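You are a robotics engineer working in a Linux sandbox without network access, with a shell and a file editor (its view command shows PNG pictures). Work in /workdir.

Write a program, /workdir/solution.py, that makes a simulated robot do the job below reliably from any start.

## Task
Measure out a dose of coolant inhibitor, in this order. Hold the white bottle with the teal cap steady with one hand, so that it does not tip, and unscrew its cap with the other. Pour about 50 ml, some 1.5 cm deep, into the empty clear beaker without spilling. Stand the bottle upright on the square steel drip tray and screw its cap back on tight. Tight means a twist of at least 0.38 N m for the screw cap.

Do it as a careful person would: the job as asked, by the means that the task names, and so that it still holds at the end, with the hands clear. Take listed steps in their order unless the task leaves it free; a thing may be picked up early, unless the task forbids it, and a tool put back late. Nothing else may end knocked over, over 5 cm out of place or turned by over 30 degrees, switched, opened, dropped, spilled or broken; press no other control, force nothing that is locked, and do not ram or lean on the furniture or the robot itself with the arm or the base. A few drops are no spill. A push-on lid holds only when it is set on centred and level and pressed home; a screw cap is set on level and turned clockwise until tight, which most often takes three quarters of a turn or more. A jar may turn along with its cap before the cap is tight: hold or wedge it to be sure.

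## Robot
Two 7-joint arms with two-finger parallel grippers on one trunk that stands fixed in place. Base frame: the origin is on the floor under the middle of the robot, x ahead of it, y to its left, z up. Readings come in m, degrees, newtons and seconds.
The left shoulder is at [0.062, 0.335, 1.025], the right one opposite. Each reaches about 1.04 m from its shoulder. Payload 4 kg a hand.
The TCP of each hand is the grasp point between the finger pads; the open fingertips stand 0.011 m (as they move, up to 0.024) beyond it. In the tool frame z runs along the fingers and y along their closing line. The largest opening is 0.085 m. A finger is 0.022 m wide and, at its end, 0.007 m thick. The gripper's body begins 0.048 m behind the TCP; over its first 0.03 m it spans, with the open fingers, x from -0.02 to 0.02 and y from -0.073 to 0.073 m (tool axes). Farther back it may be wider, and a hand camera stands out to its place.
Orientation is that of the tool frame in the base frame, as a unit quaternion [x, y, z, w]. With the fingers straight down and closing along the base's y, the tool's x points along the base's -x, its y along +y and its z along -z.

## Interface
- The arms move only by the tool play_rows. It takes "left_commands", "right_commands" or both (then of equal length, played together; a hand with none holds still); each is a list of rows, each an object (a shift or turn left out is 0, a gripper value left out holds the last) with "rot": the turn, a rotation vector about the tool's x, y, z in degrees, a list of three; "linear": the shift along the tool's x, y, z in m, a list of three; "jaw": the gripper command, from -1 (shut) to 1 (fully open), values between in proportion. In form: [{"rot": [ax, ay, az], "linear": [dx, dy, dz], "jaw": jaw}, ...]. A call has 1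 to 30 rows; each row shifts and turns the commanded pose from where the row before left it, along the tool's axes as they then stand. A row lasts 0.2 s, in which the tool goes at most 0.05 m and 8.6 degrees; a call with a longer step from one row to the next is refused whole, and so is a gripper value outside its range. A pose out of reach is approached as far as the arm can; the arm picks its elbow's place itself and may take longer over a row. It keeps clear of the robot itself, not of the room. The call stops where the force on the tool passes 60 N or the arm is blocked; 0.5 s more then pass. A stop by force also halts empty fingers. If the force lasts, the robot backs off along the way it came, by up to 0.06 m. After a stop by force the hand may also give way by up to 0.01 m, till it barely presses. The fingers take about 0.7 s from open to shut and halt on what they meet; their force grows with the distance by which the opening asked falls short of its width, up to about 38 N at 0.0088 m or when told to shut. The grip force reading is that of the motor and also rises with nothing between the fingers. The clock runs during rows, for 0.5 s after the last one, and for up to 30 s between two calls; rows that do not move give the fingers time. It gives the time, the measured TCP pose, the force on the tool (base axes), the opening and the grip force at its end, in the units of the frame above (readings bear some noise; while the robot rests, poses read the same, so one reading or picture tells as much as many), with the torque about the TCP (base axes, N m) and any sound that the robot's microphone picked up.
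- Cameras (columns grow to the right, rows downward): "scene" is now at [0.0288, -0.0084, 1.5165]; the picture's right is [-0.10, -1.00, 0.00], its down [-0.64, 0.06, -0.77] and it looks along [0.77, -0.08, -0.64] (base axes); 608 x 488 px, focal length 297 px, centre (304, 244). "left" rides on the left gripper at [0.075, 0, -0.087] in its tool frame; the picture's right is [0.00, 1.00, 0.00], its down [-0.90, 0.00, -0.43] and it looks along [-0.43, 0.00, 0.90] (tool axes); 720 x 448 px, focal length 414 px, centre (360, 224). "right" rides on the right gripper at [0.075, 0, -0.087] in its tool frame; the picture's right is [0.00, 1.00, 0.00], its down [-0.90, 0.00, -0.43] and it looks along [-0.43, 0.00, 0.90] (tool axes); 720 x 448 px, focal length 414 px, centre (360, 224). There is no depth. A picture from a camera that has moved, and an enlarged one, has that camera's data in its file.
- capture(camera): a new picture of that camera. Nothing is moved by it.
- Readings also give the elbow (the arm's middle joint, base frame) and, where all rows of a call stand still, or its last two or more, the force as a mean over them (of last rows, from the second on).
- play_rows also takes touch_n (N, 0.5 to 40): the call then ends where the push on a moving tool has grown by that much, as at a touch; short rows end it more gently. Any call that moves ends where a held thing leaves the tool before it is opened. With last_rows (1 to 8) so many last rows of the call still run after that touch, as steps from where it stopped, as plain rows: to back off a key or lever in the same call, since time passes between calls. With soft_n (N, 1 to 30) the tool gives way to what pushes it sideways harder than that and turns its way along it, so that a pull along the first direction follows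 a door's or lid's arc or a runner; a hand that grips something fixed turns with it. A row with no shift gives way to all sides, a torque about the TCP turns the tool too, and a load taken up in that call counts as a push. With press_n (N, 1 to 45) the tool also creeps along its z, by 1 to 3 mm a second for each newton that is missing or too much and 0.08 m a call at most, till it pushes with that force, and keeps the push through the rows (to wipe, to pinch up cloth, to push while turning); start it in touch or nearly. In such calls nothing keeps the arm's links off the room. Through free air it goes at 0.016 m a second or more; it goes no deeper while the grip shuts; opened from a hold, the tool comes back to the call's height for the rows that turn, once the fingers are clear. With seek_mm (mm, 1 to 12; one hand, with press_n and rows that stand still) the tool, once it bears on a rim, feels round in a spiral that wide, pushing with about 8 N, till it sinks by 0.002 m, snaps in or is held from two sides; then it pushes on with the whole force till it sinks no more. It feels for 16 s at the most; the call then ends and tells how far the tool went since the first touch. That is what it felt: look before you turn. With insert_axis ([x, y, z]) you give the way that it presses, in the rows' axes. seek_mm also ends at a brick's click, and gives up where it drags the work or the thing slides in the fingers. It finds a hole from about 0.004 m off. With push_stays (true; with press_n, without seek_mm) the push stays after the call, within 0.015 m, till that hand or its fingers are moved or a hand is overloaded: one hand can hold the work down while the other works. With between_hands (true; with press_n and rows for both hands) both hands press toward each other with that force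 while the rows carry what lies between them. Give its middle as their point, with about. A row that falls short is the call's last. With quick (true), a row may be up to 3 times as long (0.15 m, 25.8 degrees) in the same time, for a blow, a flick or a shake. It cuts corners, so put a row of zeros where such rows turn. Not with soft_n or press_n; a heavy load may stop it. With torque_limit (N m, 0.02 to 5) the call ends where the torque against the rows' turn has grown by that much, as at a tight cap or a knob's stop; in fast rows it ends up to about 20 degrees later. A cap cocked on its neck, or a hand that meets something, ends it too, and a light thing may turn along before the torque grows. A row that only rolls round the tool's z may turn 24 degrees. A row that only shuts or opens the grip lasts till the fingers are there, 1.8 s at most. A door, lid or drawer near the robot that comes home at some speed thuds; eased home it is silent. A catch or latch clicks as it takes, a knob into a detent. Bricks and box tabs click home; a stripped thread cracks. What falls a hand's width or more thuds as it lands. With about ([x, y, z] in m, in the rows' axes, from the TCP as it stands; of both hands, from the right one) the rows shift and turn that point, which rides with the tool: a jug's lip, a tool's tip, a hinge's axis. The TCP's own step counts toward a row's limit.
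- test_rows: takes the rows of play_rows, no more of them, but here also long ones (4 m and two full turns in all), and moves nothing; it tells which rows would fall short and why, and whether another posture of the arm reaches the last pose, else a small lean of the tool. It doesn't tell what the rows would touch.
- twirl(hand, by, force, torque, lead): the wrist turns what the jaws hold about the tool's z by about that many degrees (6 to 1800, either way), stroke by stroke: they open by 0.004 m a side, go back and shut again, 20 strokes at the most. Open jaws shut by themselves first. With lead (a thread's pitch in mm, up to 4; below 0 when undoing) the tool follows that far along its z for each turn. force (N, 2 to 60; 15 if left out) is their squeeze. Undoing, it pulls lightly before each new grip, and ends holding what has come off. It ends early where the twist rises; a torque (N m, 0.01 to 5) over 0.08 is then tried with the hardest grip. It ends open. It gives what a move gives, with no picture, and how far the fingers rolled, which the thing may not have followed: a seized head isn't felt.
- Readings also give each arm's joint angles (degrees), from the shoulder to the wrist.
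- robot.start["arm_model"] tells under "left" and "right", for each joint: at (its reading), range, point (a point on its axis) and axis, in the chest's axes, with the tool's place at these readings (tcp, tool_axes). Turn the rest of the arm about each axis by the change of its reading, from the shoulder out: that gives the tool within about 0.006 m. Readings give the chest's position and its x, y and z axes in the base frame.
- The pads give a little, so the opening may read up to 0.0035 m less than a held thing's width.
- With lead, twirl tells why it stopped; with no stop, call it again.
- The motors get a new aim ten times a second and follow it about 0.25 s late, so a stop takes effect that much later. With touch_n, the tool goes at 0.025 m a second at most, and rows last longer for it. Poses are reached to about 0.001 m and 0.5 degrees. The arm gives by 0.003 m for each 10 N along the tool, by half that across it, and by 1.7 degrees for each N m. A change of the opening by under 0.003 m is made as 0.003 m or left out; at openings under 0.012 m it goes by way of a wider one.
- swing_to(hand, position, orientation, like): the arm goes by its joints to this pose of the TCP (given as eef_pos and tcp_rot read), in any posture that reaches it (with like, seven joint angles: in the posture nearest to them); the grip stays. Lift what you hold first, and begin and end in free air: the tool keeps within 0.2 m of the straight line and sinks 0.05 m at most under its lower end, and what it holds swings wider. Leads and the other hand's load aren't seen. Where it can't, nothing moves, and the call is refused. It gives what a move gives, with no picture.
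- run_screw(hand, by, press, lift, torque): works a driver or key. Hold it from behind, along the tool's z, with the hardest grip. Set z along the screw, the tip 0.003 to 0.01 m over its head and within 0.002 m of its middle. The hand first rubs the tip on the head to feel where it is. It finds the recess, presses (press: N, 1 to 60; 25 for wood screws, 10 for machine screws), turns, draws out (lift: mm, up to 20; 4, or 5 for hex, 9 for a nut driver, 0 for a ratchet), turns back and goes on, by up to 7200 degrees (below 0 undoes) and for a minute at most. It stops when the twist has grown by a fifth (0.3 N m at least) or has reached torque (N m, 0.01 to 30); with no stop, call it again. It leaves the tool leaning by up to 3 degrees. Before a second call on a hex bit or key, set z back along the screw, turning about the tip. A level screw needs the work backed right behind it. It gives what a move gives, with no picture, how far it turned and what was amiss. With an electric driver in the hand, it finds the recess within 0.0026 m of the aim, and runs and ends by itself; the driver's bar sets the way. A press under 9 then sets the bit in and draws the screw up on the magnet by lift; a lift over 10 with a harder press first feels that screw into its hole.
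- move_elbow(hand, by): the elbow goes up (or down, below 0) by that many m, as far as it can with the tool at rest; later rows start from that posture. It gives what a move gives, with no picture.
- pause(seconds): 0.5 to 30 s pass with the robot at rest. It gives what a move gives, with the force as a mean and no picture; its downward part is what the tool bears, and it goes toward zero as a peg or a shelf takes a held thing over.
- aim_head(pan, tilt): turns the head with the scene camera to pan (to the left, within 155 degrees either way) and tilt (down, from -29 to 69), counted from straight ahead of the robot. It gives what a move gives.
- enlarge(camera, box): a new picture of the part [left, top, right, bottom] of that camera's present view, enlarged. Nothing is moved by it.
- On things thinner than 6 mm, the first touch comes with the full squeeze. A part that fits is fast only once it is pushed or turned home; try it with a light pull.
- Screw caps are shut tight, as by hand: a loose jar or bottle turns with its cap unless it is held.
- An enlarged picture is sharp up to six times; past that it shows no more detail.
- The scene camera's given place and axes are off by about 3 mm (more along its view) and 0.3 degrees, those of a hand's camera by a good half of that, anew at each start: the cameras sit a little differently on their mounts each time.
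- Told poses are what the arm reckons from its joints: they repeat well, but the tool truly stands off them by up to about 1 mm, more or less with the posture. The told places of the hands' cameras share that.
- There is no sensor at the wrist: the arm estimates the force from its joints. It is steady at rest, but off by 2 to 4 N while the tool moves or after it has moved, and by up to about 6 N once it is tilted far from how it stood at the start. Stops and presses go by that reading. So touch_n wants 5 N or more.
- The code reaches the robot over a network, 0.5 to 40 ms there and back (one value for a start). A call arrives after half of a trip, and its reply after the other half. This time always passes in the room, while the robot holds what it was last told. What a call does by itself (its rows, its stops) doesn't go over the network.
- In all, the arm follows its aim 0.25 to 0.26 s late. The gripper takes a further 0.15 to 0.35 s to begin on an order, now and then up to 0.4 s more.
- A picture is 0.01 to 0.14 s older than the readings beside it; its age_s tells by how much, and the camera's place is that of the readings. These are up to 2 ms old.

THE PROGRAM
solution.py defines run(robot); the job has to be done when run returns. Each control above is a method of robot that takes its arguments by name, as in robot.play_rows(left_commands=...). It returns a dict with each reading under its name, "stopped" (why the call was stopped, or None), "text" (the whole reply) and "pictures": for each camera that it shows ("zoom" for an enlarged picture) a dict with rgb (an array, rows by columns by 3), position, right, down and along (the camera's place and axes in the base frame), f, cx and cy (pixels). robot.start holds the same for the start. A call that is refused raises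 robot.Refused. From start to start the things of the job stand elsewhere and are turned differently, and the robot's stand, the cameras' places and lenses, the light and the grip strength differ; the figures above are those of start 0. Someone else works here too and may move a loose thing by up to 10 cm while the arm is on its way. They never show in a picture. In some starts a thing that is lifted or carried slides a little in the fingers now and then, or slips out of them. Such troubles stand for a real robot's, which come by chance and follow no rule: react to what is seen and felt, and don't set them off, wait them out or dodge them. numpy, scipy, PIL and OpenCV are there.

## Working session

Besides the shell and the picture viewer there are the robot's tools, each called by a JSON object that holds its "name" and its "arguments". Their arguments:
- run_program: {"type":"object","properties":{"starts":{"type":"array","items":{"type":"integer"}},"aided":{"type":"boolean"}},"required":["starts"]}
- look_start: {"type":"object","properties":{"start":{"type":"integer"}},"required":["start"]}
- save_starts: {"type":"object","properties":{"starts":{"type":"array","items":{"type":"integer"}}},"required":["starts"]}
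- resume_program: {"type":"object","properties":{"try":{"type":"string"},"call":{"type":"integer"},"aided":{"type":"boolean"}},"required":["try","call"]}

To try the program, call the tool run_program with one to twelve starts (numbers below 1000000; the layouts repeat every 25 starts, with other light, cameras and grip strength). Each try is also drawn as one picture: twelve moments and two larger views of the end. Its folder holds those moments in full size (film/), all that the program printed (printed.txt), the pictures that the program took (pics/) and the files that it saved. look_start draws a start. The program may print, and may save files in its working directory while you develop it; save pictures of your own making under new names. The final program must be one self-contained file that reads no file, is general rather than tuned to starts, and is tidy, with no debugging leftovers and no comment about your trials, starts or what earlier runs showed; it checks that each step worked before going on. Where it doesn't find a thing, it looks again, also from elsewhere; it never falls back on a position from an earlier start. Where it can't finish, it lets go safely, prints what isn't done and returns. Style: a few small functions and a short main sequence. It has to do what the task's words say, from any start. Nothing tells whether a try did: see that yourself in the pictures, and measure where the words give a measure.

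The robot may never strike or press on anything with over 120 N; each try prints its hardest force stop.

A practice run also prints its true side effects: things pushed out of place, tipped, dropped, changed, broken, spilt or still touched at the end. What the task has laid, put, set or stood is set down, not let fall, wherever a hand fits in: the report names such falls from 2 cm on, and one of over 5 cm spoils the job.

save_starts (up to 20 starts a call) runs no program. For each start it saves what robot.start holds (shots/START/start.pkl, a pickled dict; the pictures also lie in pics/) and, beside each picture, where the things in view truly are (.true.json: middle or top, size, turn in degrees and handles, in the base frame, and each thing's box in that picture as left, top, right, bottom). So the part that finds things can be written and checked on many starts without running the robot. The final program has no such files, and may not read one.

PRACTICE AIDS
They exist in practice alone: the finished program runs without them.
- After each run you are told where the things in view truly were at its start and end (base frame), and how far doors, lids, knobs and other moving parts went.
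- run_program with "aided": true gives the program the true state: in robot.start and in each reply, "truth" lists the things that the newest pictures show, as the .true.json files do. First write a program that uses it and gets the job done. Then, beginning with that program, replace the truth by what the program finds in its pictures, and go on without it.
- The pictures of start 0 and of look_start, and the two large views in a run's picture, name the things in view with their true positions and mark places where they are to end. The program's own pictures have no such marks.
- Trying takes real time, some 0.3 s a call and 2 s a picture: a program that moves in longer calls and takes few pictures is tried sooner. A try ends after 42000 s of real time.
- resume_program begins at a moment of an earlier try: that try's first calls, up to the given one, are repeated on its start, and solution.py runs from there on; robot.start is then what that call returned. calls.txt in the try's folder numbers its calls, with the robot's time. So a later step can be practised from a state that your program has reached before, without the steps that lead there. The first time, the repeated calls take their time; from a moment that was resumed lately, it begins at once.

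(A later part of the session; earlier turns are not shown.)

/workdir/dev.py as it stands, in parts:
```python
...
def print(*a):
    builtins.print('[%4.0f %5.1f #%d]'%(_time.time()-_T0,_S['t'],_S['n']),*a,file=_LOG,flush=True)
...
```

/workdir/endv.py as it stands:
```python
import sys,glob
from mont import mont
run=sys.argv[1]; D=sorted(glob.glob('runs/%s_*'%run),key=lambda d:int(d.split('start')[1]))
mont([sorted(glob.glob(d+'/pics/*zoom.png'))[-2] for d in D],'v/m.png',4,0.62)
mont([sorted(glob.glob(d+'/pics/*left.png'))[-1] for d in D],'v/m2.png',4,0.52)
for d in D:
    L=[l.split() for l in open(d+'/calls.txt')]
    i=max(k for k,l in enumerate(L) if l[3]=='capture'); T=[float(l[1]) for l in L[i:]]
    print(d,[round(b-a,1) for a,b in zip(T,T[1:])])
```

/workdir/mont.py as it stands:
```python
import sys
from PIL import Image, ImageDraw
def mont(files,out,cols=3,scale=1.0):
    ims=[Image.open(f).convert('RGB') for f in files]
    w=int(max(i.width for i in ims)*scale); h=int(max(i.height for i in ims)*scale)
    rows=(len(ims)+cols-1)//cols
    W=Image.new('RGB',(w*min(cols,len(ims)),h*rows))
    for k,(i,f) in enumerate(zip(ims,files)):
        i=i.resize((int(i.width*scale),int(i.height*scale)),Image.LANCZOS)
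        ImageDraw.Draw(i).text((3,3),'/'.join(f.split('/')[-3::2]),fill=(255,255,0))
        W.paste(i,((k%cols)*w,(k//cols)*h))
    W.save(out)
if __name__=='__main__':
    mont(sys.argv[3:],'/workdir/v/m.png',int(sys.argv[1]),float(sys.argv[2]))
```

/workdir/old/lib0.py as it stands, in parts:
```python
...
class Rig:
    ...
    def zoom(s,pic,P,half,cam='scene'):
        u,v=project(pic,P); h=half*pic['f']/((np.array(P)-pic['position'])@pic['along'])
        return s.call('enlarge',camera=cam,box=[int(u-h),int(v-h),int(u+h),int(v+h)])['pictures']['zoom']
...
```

{"name": "run_program", "arguments": {"starts": [112,113,114,115,116,117,118,119,120,121,122,123]}}

```text
start 112: the program ran to its end; ended at 219 s after 201 calls; force stops 0; side effects: none; picture: runs/025_start112/film.png
truly, at the start (base frame, m): inhibitor bottle middle [0.752, -0.122, 0.945], turned 6.0 degrees; clean beaker middle [0.871, -0.066, 0.908], turned -141.0 degrees; drip tray top [0.79, 0.182, 0.867], turned 114.0 degrees; screw cap middle [0.752, -0.122, 1.025], turned 6.0 degrees
truly, at the end (base frame, m): inhibitor bottle middle [0.76, 0.161, 0.953], turned 21.0 degrees; clean beaker middle [0.871, -0.066, 0.908], turned -141.0 degrees; drip tray top [0.79, 0.182, 0.867], turned 114.0 degrees
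truly, parts that move: fuse tester power switch turns from 0 (shut) to 50 (open) degrees: -0 at the start, -0 to -0 on the way, -0 at the end; relay tester test button slides from 0 (shut) to 4 (open) mm: -0 at the start, -0 to -0 on the way, -0 at the end; fuse tester test button slides from 0 (shut) to 4 (open) mm: -0 at the start, -0 to -0 on the way, -0 at the end; relay tester volts dial turns from 0 (shut) to 140 (open) degrees: 0 at the start, 0 to 0 on the way, 0 at the end; relay tester power switch turns from 0 (shut) to 50 (open) degrees: -0 at the start, -0 to -0 on the way, -0 at the end
The dose stands 17.5 mm deep.

start 113: the program ran to its end; ended at 207 s after 175 calls; force stops 0; side effects: none; picture: runs/025_start113/film.png
truly, at the start (base frame, m): inhibitor bottle middle [0.708, 0.03, 0.945], turned -85.0 degrees; clean beaker middle [0.715, -0.139, 0.908], turned -69.0 degrees; drip tray top [0.761, 0.27, 0.867], turned -32.0 degrees; screw cap middle [0.708, 0.03, 1.025], turned -85.0 degrees
truly, at the end (base frame, m): inhibitor bottle middle [0.733, 0.238, 0.953], turned -77.0 degrees; clean beaker middle [0.715, -0.139, 0.908], turned -69.0 degrees; drip tray top [0.761, 0.27, 0.867], turned -32.0 degrees; screw cap middle [0.733, 0.238, 1.033], turned -51.0 degrees
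truly, parts that move: relay tester test button slides from 0 (shut) to 4 (open) mm: -0 at the start, -0 to -0 on the way, -0 at the end; relay tester volts dial turns from 0 (shut) to 140 (open) degrees: 0 at the start, 0 to 0 on the way, 0 at the end; fuse tester power switch turns from 0 (shut) to 50 (open) degrees: -0 at the start, -0 to -0 on the way, -0 at the end; fuse tester test button slides from 0 (shut) to 4 (open) mm: -0 at the start, -0 to -0 on the way, -0 at the end; relay tester power switch turns from 0 (shut) to 50 (open) degrees: -0 at the start, -0 to -0 on the way, -0 at the end
The dose stands 16.0 mm deep.

start 114: the program ran to its end; ended at 242 s after 205 calls; force stops 0; side effects: none; picture: runs/025_start114/film.png
truly, at the start (base frame, m): inhibitor bottle middle [0.718, -0.165, 0.945], turned 15.0 degrees; clean beaker middle [0.708, -0.384, 0.908], turned 27.0 degrees; drip tray top [0.769, 0.285, 0.867], turned -110.0 degrees; screw cap middle [0.718, -0.165, 1.025], turned 15.0 degrees
truly, at the end (base frame, m): inhibitor bottle middle [0.754, 0.264, 0.953], turned 26.0 degrees; clean beaker middle [0.708, -0.384, 0.908], turned 27.0 degrees; drip tray top [0.769, 0.285, 0.867], turned -110.0 degrees; insulated screwdriver middle [0.9, -0.651, 0.874], turned -90.0 degrees; screw cap middle [0.754, 0.264, 1.033], turned 52.0 degrees
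truly, parts that move: fuse tester power switch turns from 0 (shut) to 50 (open) degrees: -0 at the start, -0 to -0 on the way, -0 at the end; relay tester test button slides from 0 (shut) to 4 (open) mm: -0 at the start, -0 to -0 on the way, -0 at the end; relay tester volts dial turns from 0 (shut) to 140 (open) degrees: 0 at the start, 0 to 0 on the way, 0 at the end; relay tester power switch turns from 0 (shut) to 50 (open) degrees: -0 at the start, -0 to -0 on the way, -0 at the end; fuse tester test button slides from 0 (shut) to 4 (open) mm: -0 at the start, -0 to -0 on the way, -0 at the end; marker printer power switch turns from 0 (shut) to 50 (open) degrees: -0 at the start, -0 to -0 on the way, -0 at the end; lug press ram slides from 0 (shut) to 80 (open) mm: -0 at the start, -0 to -0 on the way, -0 at the end
The dose stands 14.5 mm deep.

start 115: the program ran to its end; ended at 232 s after 189 calls; force stops 0; side effects: none; picture: runs/025_start115/film.png
truly, at the start (base frame, m): inhibitor bottle middle [0.784, -0.059, 0.945], turned -59.0 degrees; clean beaker middle [0.669, -0.382, 0.908], turned -73.0 degrees; drip tray top [0.771, 0.3, 0.867], turned -173.0 degrees
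truly, at the end (base frame, m): inhibitor bottle middle [0.753, 0.275, 0.953], turned -43.0 degrees; clean beaker middle [0.669, -0.382, 0.908], turned -73.0 degrees; drip tray top [0.771, 0.3, 0.867], turned -173.0 degrees; insulated screwdriver middle [0.9, -0.651, 0.874], turned -90.0 degrees; screw cap middle [0.753, 0.275, 1.033], turned -12.0 degrees
truly, parts that move: relay tester test button slides from 0 (shut) to 4 (open) mm: -0 at the start, -0 to -0 on the way, -0 at the end; fuse tester power switch turns from 0 (shut) to 50 (open) degrees: -0 at the start, -0 to -0 on the way, -0 at the end; relay tester volts dial turns from 0 (shut) to 140 (open) degrees: 0 at the start, 0 to 0 on the way, 0 at the end; relay tester power switch turns from 0 (shut) to 50 (open) degrees: -0 at the start, -0 to -0 on the way, -0 at the end; marker printer power switch turns from 0 (shut) to 50 (open) degrees: -0 at the start, -0 to -0 on the way, -0 at the end; lug press ram slides from 0 (shut) to 80 (open) mm: -0 at the start, -0 to -0 on the way, -0 at the end
The dose stands 14.0 mm deep.

start 116: the program ran to its end; ended at 207 s after 183 calls; force stops 0; side effects: none; picture: runs/025_start116/film.png
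truly, at the start (base frame, m): inhibitor bottle middle [0.649, 0.076, 0.945], turned -93.0 degrees; clean beaker middle [0.715, -0.207, 0.908], turned 143.0 degrees; drip tray top [0.728, 0.398, 0.867], turned -71.0 degrees; screw cap middle [0.649, 0.076, 1.025], turned -93.0 degrees
truly, at the end (base frame, m): inhibitor bottle middle [0.708, 0.375, 0.953], turned -92.0 degrees; clean beaker middle [0.715, -0.207, 0.908], turned 143.0 degrees; drip tray top [0.728, 0.398, 0.867], turned -71.0 degrees; screw cap middle [0.708, 0.375, 1.033], turned -53.0 degrees; insulated screwdriver middle [0.9, -0.601, 0.874], turned -90.0 degrees
truly, parts that move: relay tester volts dial turns from 0 (shut) to 140 (open) degrees: 0 at the start, 0 to 0 on the way, 0 at the end; relay tester test button slides from 0 (shut) to 4 (open) mm: -0 at the start, -0 to -0 on the way, -0 at the end; relay tester power switch turns from 0 (shut) to 50 (open) degrees: -0 at the start, -0 to -0 on the way, -0 at the end; fuse tester power switch turns from 0 (shut) to 50 (open) degrees: -0 at the start, -0 to -0 on the way, -0 at the end; fuse tester test button slides from 0 (shut) to 4 (open) mm: -0 at the start, -0 to -0 on the way, -0 at the end; marker printer power switch turns from 0 (shut) to 50 (open) degrees: -0 at the start, -0 to -0 on the way, -0 at the end
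The dose stands 15.5 mm deep.

start 117: the program ran to its end; ended at 208 s after 174 calls; force stops 0; side effects: none; picture: runs/025_start117/film.png
truly, at the start (base frame, m): inhibitor bottle middle [0.619, 0.198, 0.945], turned 136.0 degrees; clean beaker middle [0.604, -0.262, 0.908], turned 114.0 degrees; drip tray top [0.673, 0.482, 0.867], turned -133.0 degrees; screw cap middle [0.619, 0.198, 1.025], turned 136.0 degrees
truly, at the end (base frame, m): inhibitor bottle middle [0.663, 0.455, 0.953], turned 144.0 degrees; clean beaker middle [0.604, -0.262, 0.908], turned 114.0 degrees; drip tray top [0.673, 0.482, 0.867], turned -133.0 degrees; screw cap middle [0.663, 0.455, 1.033], turned 174.0 degrees; insulated screwdriver middle [0.85, -0.551, 0.874], turned -90.0 degrees; drip tray middle [0.673, 0.482, 0.869], turned -133.0 degrees; terminal block middle [0.93, -0.55, 0.882], turned -90.0 degrees
truly, parts that move: relay tester volts dial turns from 0 (shut) to 140 (open) degrees: 0 at the start, 0 to 0 on the way, 0 at the end; relay tester power switch turns from 0 (shut) to 50 (open) degrees: -0 at the start, -0 to -0 on the way, -0 at the end; relay tester test button slides from 0 (shut) to 4 (open) mm: -0 at the start, -0 to -0 on the way, -0 at the end; lug press ram slides from 0 (shut) to 80 (open) mm: -0 at the start, -0 to -0 on the way, -0 at the end
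The dose stands 15.2 mm deep.

start 118: the program ran to its end; ended at 240 s after 208 calls; force stops 0; side effects: none; picture: runs/025_start118/film.png
truly, at the start (base frame, m): inhibitor bottle middle [0.708, -0.103, 0.945], turned -77.0 degrees; clean beaker middle [0.712, -0.215, 0.908], turned 104.0 degrees; drip tray top [0.648, 0.206, 0.867], turned -52.0 degrees; screw cap middle [0.708, -0.103, 1.025], turned -77.0 degrees; drip tray middle [0.648, 0.206, 0.869], turned -52.0 degrees
truly, at the end (base frame, m): inhibitor bottle middle [0.626, 0.184, 0.953], turned 5.0 degrees; clean beaker middle [0.712, -0.215, 0.908], turned 104.0 degrees; drip tray top [0.648, 0.206, 0.867], turned -52.0 degrees; insulated screwdriver middle [0.85, -0.551, 0.874], turned -90.0 degrees; screw cap middle [0.626, 0.184, 1.033], turned 17.0 degrees; terminal block middle [0.93, -0.55, 0.882], turned -90.0 degrees
truly, parts that move: fuse tester power switch turns from 0 (shut) to 50 (open) degrees: -0 at the start, -0 to -0 on the way, -0 at the end; relay tester test button slides from 0 (shut) to 4 (open) mm: -0 at the start, -0 to -0 on the way, -0 at the end; fuse tester test button slides from 0 (shut) to 4 (open) mm: -0 at the start, -0 to -0 on the way, -0 at the end; relay tester volts dial turns from 0 (shut) to 140 (open) degrees: 0 at the start, 0 to 0 on the way, 0 at the end; relay tester power switch turns from 0 (shut) to 50 (open) degrees: -0 at the start, -0 to -0 on the way, -0 at the end; marker printer power switch turns from 0 (shut) to 50 (open) degrees: -0 at the start, -0 to -0 on the way, -0 at the end
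The dose stands 15.0 mm deep.

start 119: the program ran to its end; ended at 190 s after 166 calls; force stops 0; side effects: none; picture: runs/025_start119/film.png
truly, at the start (base frame, m): inhibitor bottle middle [0.609, -0.022, 0.945], turned -20.0 degrees; clean beaker middle [0.642, -0.21, 0.908], turned 165.0 degrees; drip tray top [0.664, 0.149, 0.867], turned 171.0 degrees; screw cap middle [0.609, -0.022, 1.025], turned -20.0 degrees; drip tray middle [0.664, 0.149, 0.869], turned 171.0 degrees
truly, at the end (base frame, m): inhibitor bottle middle [0.642, 0.133, 0.953], turned -14.0 degrees; clean beaker middle [0.642, -0.21, 0.908], turned 165.0 degrees; drip tray top [0.664, 0.149, 0.867], turned 171.0 degrees; insulated screwdriver middle [0.85, -0.601, 0.874], turned -90.0 degrees; terminal block middle [0.93, -0.6, 0.882], turned -90.0 degrees
truly, parts that move: relay tester test button slides from 0 (shut) to 4 (open) mm: -0 at the start, -0 to -0 on the way, -0 at the end; relay tester volts dial turns from 0 (shut) to 140 (open) degrees: 0 at the start, 0 to 0 on the way, 0 at the end; fuse tester power switch turns from 0 (shut) to 50 (open) degrees: -0 at the start, -0 to -0 on the way, -0 at the end; fuse tester test button slides from 0 (shut) to 4 (open) mm: -0 at the start, -0 to -0 on the way, -0 at the end; relay tester power switch turns from 0 (shut) to 50 (open) degrees: -0 at the start, -0 to -0 on the way, -0 at the end
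The dose stands 15.0 mm deep.

start 120: the program ran to its end; ended at 233 s after 185 calls; force stops 0; side effects: none; picture: runs/025_start120/film.png
truly, at the start (base frame, m): inhibitor bottle middle [0.756, 0.174, 0.945], turned 171.0 degrees; clean beaker middle [0.742, 0.004, 0.908], turned -131.0 degrees; drip tray top [0.642, 0.377, 0.867], turned 172.0 degrees
truly, at the end (base frame, m): inhibitor bottle middle [0.619, 0.35, 0.953], turned -171.0 degrees; clean beaker middle [0.742, 0.004, 0.908], turned -131.0 degrees; drip tray top [0.642, 0.377, 0.867], turned 172.0 degrees; screw cap middle [0.619, 0.35, 1.033], turned -151.0 degrees; insulated screwdriver middle [0.85, -0.601, 0.874], turned -90.0 degrees; drip tray middle [0.642, 0.377, 0.869], turned 172.0 degrees; terminal block middle [0.93, -0.6, 0.882], turned -90.0 degrees
truly, parts that move: relay tester volts dial turns from 0 (shut) to 140 (open) degrees: 0 at the start, 0 to 0 on the way, 0 at the end; relay tester power switch turns from 0 (shut) to 50 (open) degrees: -0 at the start, -0 to -0 on the way, -0 at the end; relay tester test button slides from 0 (shut) to 4 (open) mm: -0 at the start, -0 to -0 on the way, -0 at the end; fuse tester power switch turns from 0 (shut) to 50 (open) degrees: -0 at the start, -0 to -0 on the way, -0 at the end; fuse tester test button slides from 0 (shut) to 4 (open) mm: -0 at the start, -0 to -0 on the way, -0 at the end
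The dose stands 17.0 mm deep.

start 121: the program ran to its end; ended at 260 s after 206 calls; force stops 0; side effects: none; picture: runs/025_start121/film.png
truly, at the start (base frame, m): inhibitor bottle middle [0.755, -0.035, 0.945], turned -45.0 degrees; clean beaker middle [0.687, -0.234, 0.908], turned -84.0 degrees; drip tray top [0.774, 0.295, 0.867], turned -70.0 degrees
truly, at the end (base frame, m): inhibitor bottle middle [0.754, 0.273, 0.953], turned -24.0 degrees; clean beaker middle [0.687, -0.234, 0.908], turned -84.0 degrees; drip tray top [0.774, 0.295, 0.867], turned -70.0 degrees; insulated screwdriver middle [0.9, -0.601, 0.874], turned -90.0 degrees; screw cap middle [0.754, 0.273, 1.033], turned 5.0 degrees
truly, parts that move: relay tester test button slides from 0 (shut) to 4 (open) mm: -0 at the start, -0 to -0 on the way, -0 at the end; fuse tester power switch turns from 0 (shut) to 50 (open) degrees: -0 at the start, -0 to -0 on the way, -0 at the end; relay tester volts dial turns from 0 (shut) to 140 (open) degrees: 0 at the start, 0 to 0 on the way, 0 at the end; relay tester power switch turns from 0 (shut) to 50 (open) degrees: -0 at the start, -0 to -0 on the way, -0 at the end; fuse tester test button slides from 0 (shut) to 4 (open) mm: -0 at the start, -0 to -0 on the way, -0 at the end; lug press ram slides from 0 (shut) to 80 (open) mm: -0 at the start, -0 to -0 on the way, -0 at the end
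The dose stands 18.0 mm deep.

start 122: the program ran to its end; ended at 225 s after 204 calls; force stops 0; side effects: none; picture: runs/025_start122/film.png
truly, at the start (base frame, m): inhibitor bottle middle [0.65, -0.198, 0.945], turned 134.0 degrees; clean beaker middle [0.719, -0.492, 0.908], turned -81.0 degrees; drip tray top [0.687, 0.129, 0.867], turned 66.0 degrees; screw cap middle [0.65, -0.198, 1.025], turned 134.0 degrees; drip tray middle [0.687, 0.129, 0.869], turned 66.0 degrees
truly, at the end (base frame, m): inhibitor bottle middle [0.659, 0.112, 0.953], turned 150.0 degrees; clean beaker middle [0.719, -0.492, 0.908], turned -81.0 degrees; drip tray top [0.687, 0.129, 0.867], turned 66.0 degrees; insulated screwdriver middle [0.85, -0.651, 0.874], turned -90.0 degrees; picking bin middle [0.91, -0.444, 0.895], turned -90.0 degrees; terminal block middle [0.93, -0.65, 0.882], turned -90.0 degrees
truly, parts that move: fuse tester power switch turns from 0 (shut) to 50 (open) degrees: -0 at the start, -0 to -0 on the way, -0 at the end; relay tester test button slides from 0 (shut) to 4 (open) mm: -0 at the start, -0 to -0 on the way, -0 at the end; fuse tester test button slides from 0 (shut) to 4 (open) mm: -0 at the start, -0 to -0 on the way, -0 at the end; relay tester volts dial turns from 0 (shut) to 140 (open) degrees: 0 at the start, 0 to 0 on the way, 0 at the end; relay tester power switch turns from 0 (shut) to 50 (open) degrees: -0 at the start, -0 to -0 on the way, -0 at the end; marker printer power switch turns from 0 (shut) to 50 (open) degrees: -0 at the start, -0 to -0 on the way, -0 at the end; marker printer print button slides from 0 (shut) to 4 (open) mm: -0 at the start, -0 to -0 on the way, -0 at the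 end
The dose stands 15.5 mm deep.

start 123: the program ran to its end; ended at 247 s after 220 calls; force stops 0; side effects: none; picture: runs/025_start123/film.png
truly, at the start (base frame, m): inhibitor bottle middle [0.834, 0.05, 0.945], turned 132.0 degrees; clean beaker middle [0.794, -0.327, 0.908], turned 14.0 degrees; drip tray top [0.744, 0.37, 0.867], turned 18.0 degrees
truly, at the end (base frame, m): inhibitor bottle middle [0.718, 0.349, 0.953], turned 148.0 degrees; clean beaker middle [0.794, -0.327, 0.908], turned 14.0 degrees; drip tray top [0.744, 0.37, 0.867], turned 18.0 degrees; screw cap middle [0.718, 0.349, 1.033], turned 180.0 degrees; insulated screwdriver middle [0.9, -0.601, 0.874], turned -90.0 degrees
truly, parts that move: relay tester test button slides from 0 (shut) to 4 (open) mm: -0 at the start, -0 to -0 on the way, -0 at the end; relay tester volts dial turns from 0 (shut) to 140 (open) degrees: 0 at the start, 0 to 0 on the way, 0 at the end; relay tester power switch turns from 0 (shut) to 50 (open) degrees: -0 at the start, -0 to -0 on the way, -0 at the end; fuse tester power switch turns from 0 (shut) to 50 (open) degrees: -0 at the start, -0 to -0 on the way, -0 at the end; fuse tester test button slides from 0 (shut) to 4 (open) mm: -0 at the start, -0 to -0 on the way, -0 at the end; marker printer power switch turns from 0 (shut) to 50 (open) degrees: -0 at the start, -0 to -0 on the way, -0 at the end; marker printer print button slides from 0 (shut) to 4 (open) mm: -0 at the start, -0 to -0 on the way, -0 at the end; lug press ram slides from 0 (shut) to 80 (open) mm: -0 at the start, -0 to -0 on the way, -0 at the end
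The dose stands 16.5 mm deep.
```

```bash
cd /workdir && md5sum solution.py && for d in runs/025_*; do echo "== $d"; cat $d/printed.txt; done; python endv.py 025
```

```text
5227da301a4f878307df7a686a494e8c  solution.py
== runs/025_start112
The dose stands 17.5 mm deep.
== runs/025_start113
The dose stands 16.0 mm deep.
== runs/025_start114
The dose stands 14.5 mm deep.
== runs/025_start115
The dose stands 14.0 mm deep.
== runs/025_start116
The dose stands 15.5 mm deep.
== runs/025_start117
The dose stands 15.2 mm deep.
== runs/025_start118
The dose stands 15.0 mm deep.
== runs/025_start119
The dose stands 15.0 mm deep.
== runs/025_start120
The dose stands 17.0 mm deep.
== runs/025_start121
The dose stands 18.0 mm deep.
== runs/025_start122
The dose stands 15.5 mm deep.
== runs/025_start123
The dose stands 16.5 mm deep.
runs/025_start112 [1.2, 1.8, 5.8, 1.1, 3.1, 2.0, 5.7, 1.3, 3.5, 1.8, 6.8, 1.1, 2.9, 1.8, 1.0, 1.3, 0.7, 2.1, 3.3, 1.1, 2.3, 6.4]
runs/025_start113 [1.3, 1.8, 5.7, 1.4, 3.3, 2.2, 5.8, 1.1, 3.3, 1.9, 5.9, 1.1, 2.7, 1.8, 1.9, 1.1, 1.2, 1.8, 0.9, 1.2, 0.7, 1.9, 2.9, 1.2, 2.3, 6.5, 0.9]
runs/025_start114 [1.2, 1.8, 5.7, 1.3, 3.1, 1.9, 5.6, 1.2, 3.1, 1.8, 4.8, 1.1, 2.7, 1.8, 1.5, 1.1, 0.8, 1.9, 3.0, 1.1, 2.3, 6.5, 1.1]
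runs/025_start115 [1.3, 1.6, 5.7, 2.1, 3.1, 1.9, 5.7, 1.3, 3.4, 1.8, 5.6, 1.3, 2.7, 1.9, 1.3, 1.3, 0.7, 2.0, 2.7, 1.2, 2.3, 7.3, 1.5]
runs/025_start116 [1.2, 1.8, 5.7, 1.3, 3.5, 1.8, 5.9, 1.1, 4.0, 1.9, 6.0, 1.9, 3.7, 1.8, 0.9, 2.1, 0.7, 1.9, 2.6, 1.1, 2.4, 6.5, 2.7]
runs/025_start117 [1.3, 1.8, 5.7, 1.3, 3.4, 1.8, 5.7, 1.5, 3.2, 2.3, 6.4, 1.3, 2.9, 1.9, 0.9, 1.1, 0.7, 2.0, 2.4, 1.3, 2.3, 6.5, 2.5]
runs/025_start118 [1.3, 1.8, 5.9, 1.3, 3.2, 1.8, 6.5, 1.9, 3.4, 1.8, 5.8, 1.1, 2.7, 2.2, 1.8, 1.3, 1.2, 1.9, 1.0, 1.3, 0.8, 1.9, 2.7, 1.6, 3.1, 7.2]
runs/025_start119 [1.2, 1.9, 5.7, 1.1, 3.3, 1.8, 5.7, 1.3, 3.3, 1.8, 6.4, 1.3, 3.0, 1.8, 1.0, 1.1, 0.7, 1.9, 3.1, 1.1, 2.3, 6.3]
runs/025_start120 [1.3, 1.9, 6.9, 1.1, 3.4, 1.8, 5.7, 1.1, 3.3, 1.8, 5.7, 1.1, 2.9, 1.8, 1.5, 1.1, 1.1, 1.8, 1.0, 1.1, 0.7, 1.9, 2.9, 1.3, 2.3, 6.5, 1.7]
runs/025_start121 [1.2, 1.8, 5.8, 1.1, 3.3, 1.8, 5.7, 1.3, 3.4, 1.8, 6.0, 1.1, 2.8, 1.8, 1.0, 1.1, 0.7, 1.9, 2.8, 1.3, 2.3, 6.5, 1.3]
runs/025_start122 [1.2, 1.8, 5.7, 1.3, 3.3, 2.0, 5.7, 1.3, 3.3, 1.8, 6.4, 1.3, 2.9, 1.6, 1.0, 1.2, 0.8, 1.8, 3.4, 1.1, 2.3, 5.9]
runs/025_start123 [1.5, 1.9, 5.7, 1.3, 3.1, 1.9, 6.1, 1.1, 3.6, 1.9, 5.3, 1.2, 2.5, 1.8, 1.5, 1.2, 0.9, 1.8, 1.0, 1.6, 0.7, 1.9, 2.8, 1.2, 2.3, 6.7, 2.0]
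```

View /workdir/v/m.png

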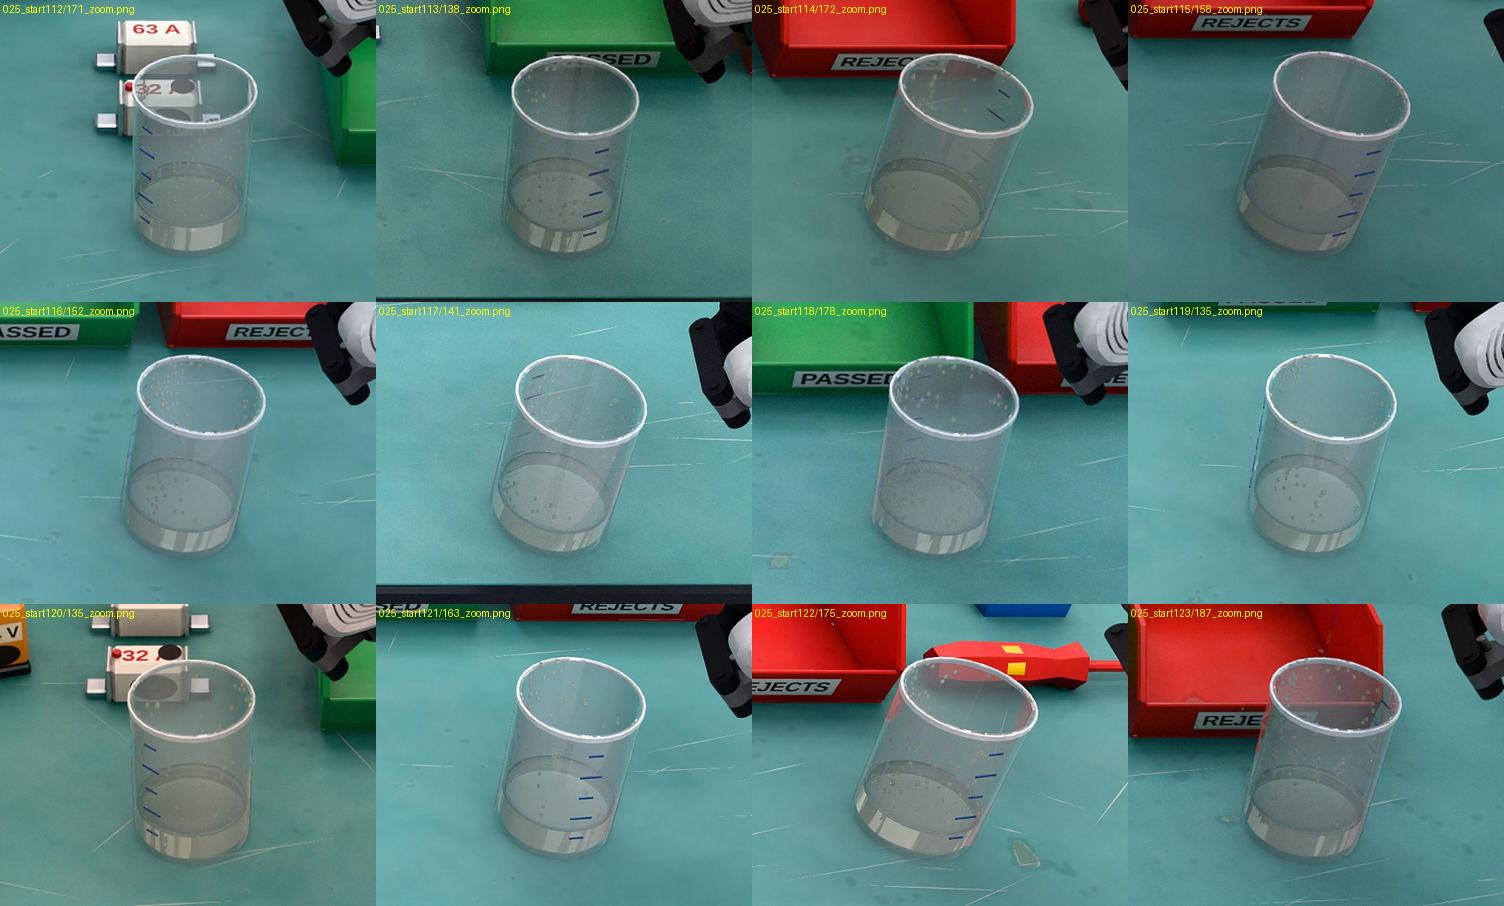

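View /workdir/v/m2.png

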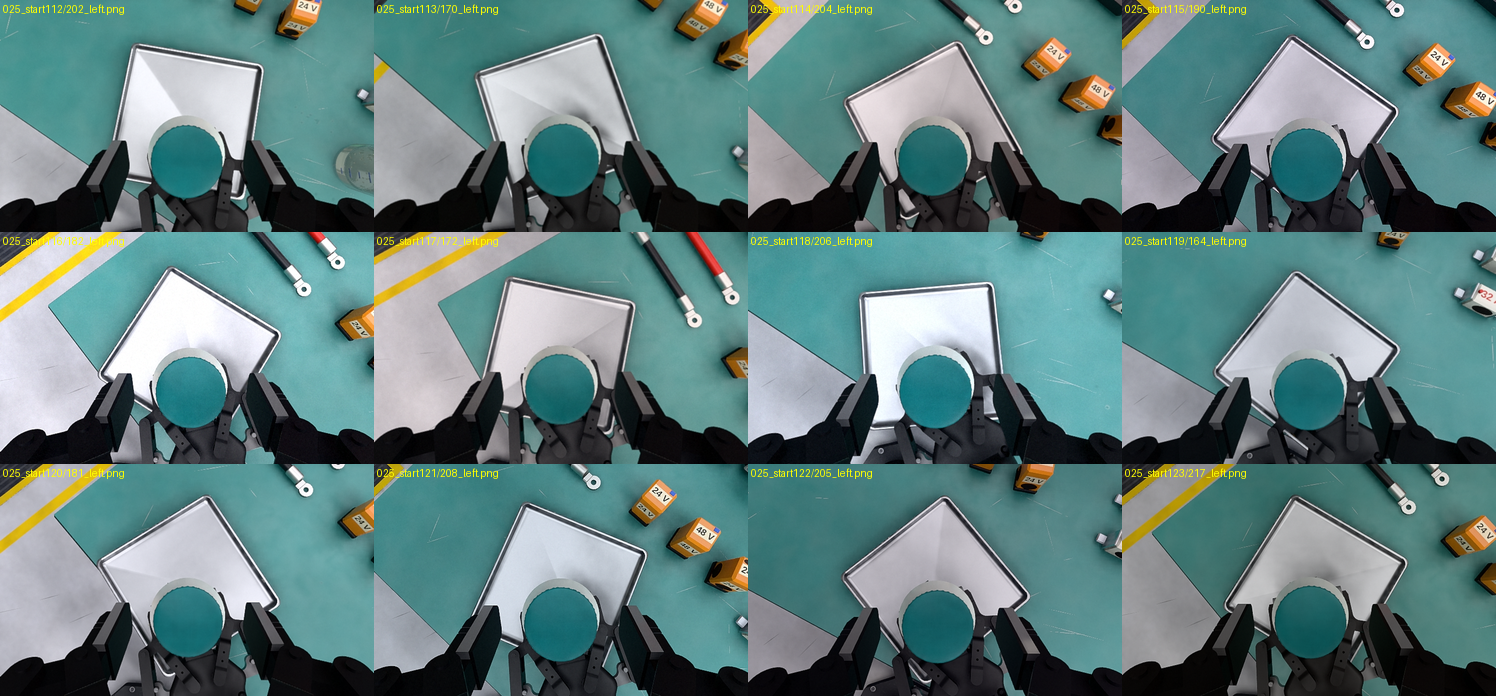

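```bash
cd /workdir && ls runs/025_start122/film runs/025_start122/pics | head -120; cat mont.py; python - <<'E'
import glob
from mont import mont
Z=sorted(glob.glob('runs/025_start122/pics/*zoom.png'))
print(len(Z))
step=max(1,len(Z)//20)
mont(Z[::step][-24:],'v/m.png',6,0.42)
E
```

```text
runs/025_start122/film:
00_0s.png
01_23s.png
02_34s.png
03_46s.png
04_64s.png
05_86s.png
06_106s.png
07_124s.png
08_151s.png
09_167s.png
10_201s.png
11_225s.png

runs/025_start122/pics:
000_left.json
000_left.png
000_right.json
000_right.png
000_scene.json
000_scene.png
005_scene.json
005_scene.png
006_zoom.json
006_zoom.png
007_zoom.json
007_zoom.png
008_zoom.json
008_zoom.png
009_zoom.json
009_zoom.png
012_right.json
012_right.png
015_right.json
015_right.png
017_right.json
017_right.png
019_right.json
019_right.png
022_right.json
022_right.png
024_right.json
024_right.png
026_right.json
026_right.png
029_right.json
029_right.png
030_zoom.json
030_zoom.png
031_scene.json
031_scene.png
034_right.json
034_right.png
036_right.json
036_right.png
042_right.json
042_right.png
045_right.json
045_right.png
050_left.json
050_left.png
052_left.json
052_left.png
072_left.json
072_left.png
076_right.json
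076_right.png
078_right.json
078_right.png
081_right.json
081_right.png
085_right.json
085_right.png
087_zoom.json
087_zoom.png
088_zoom.json
088_zoom.png
090_right.json
090_right.png
092_zoom.json
092_zoom.png
093_right.json
093_right.png
095_zoom.json
095_zoom.png
096_right.json
096_right.png
099_zoom.json
099_zoom.png
100_right.json
100_right.png
102_zoom.json
102_zoom.png
103_right.json
103_right.png
105_zoom.json
105_zoom.png
106_right.json
106_right.png
108_zoom.json
108_zoom.png
109_right.json
109_right.png
111_zoom.json
111_zoom.png
112_right.json
112_right.png
115_zoom.json
115_zoom.png
116_right.json
116_right.png
118_zoom.json
118_zoom.png
119_right.json
119_right.png
121_zoom.json
121_zoom.png
122_right.json
122_right.png
124_zoom.json
import sys
from PIL import Image, ImageDraw
def mont(files,out,cols=3,scale=1.0):
    ims=[Image.open(f).convert('RGB') for f in files]
    w=int(max(i.width for i in ims)*scale); h=int(max(i.height for i in ims)*scale)
    rows=(len(ims)+cols-1)//cols
    W=Image.new('RGB',(w*min(cols,len(ims)),h*rows))
    for k,(i,f) in enumerate(zip(ims,files)):
        i=i.resize((int(i.width*scale),int(i.height*scale)),Image.LANCZOS)
        ImageDraw.Draw(i).text((3,3),'/'.join(f.split('/')[-3::2]),fill=(255,255,0))
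        W.paste(i,((k%cols)*w,(k//cols)*h))
    W.save(out)
if __name__=='__main__':
    mont(sys.argv[3:],'/workdir/v/m.png',int(sys.argv[1]),float(sys.argv[2]))
55
```

{"name": "run_program", "arguments": {"starts": [124]}}

```text
start 124: the program ran to its end; ended at 222 s after 196 calls; force stops 0; side effects: none; picture: runs/026_start124/film.png
truly, at the start (base frame, m): inhibitor bottle middle [0.85, 0.011, 0.945], turned 173.0 degrees; clean beaker middle [0.771, -0.364, 0.908], turned 38.0 degrees; drip tray top [0.747, 0.282, 0.867], turned 65.0 degrees
truly, at the end (base frame, m): inhibitor bottle middle [0.731, 0.262, 0.953], turned -180.0 degrees; clean beaker middle [0.771, -0.364, 0.908], turned 38.0 degrees; drip tray top [0.747, 0.282, 0.867], turned 65.0 degrees; screw cap middle [0.731, 0.262, 1.033], turned -152.0 degrees; insulated screwdriver middle [0.9, -0.601, 0.874], turned -90.0 degrees
truly, parts that move: relay tester test button slides from 0 (shut) to 4 (open) mm: -0 at the start, -0 to -0 on the way, -0 at the end; relay tester volts dial turns from 0 (shut) to 140 (open) degrees: 0 at the start, 0 to 0 on the way, 0 at the end; fuse tester power switch turns from 0 (shut) to 50 (open) degrees: -0 at the start, -0 to -0 on the way, -0 at the end; relay tester power switch turns from 0 (shut) to 50 (open) degrees: -0 at the start, -0 to -0 on the way, -0 at the end; fuse tester test button slides from 0 (shut) to 4 (open) mm: -0 at the start, -0 to -0 on the way, -0 at the end; marker printer power switch turns from 0 (shut) to 50 (open) degrees: -0 at the start, -0 to -0 on the way, -0 at the end; marker printer print button slides from 0 (shut) to 4 (open) mm: -0 at the start, -0 to -0 on the way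, -0 at the end
The dose stands 15.0 mm deep.
```

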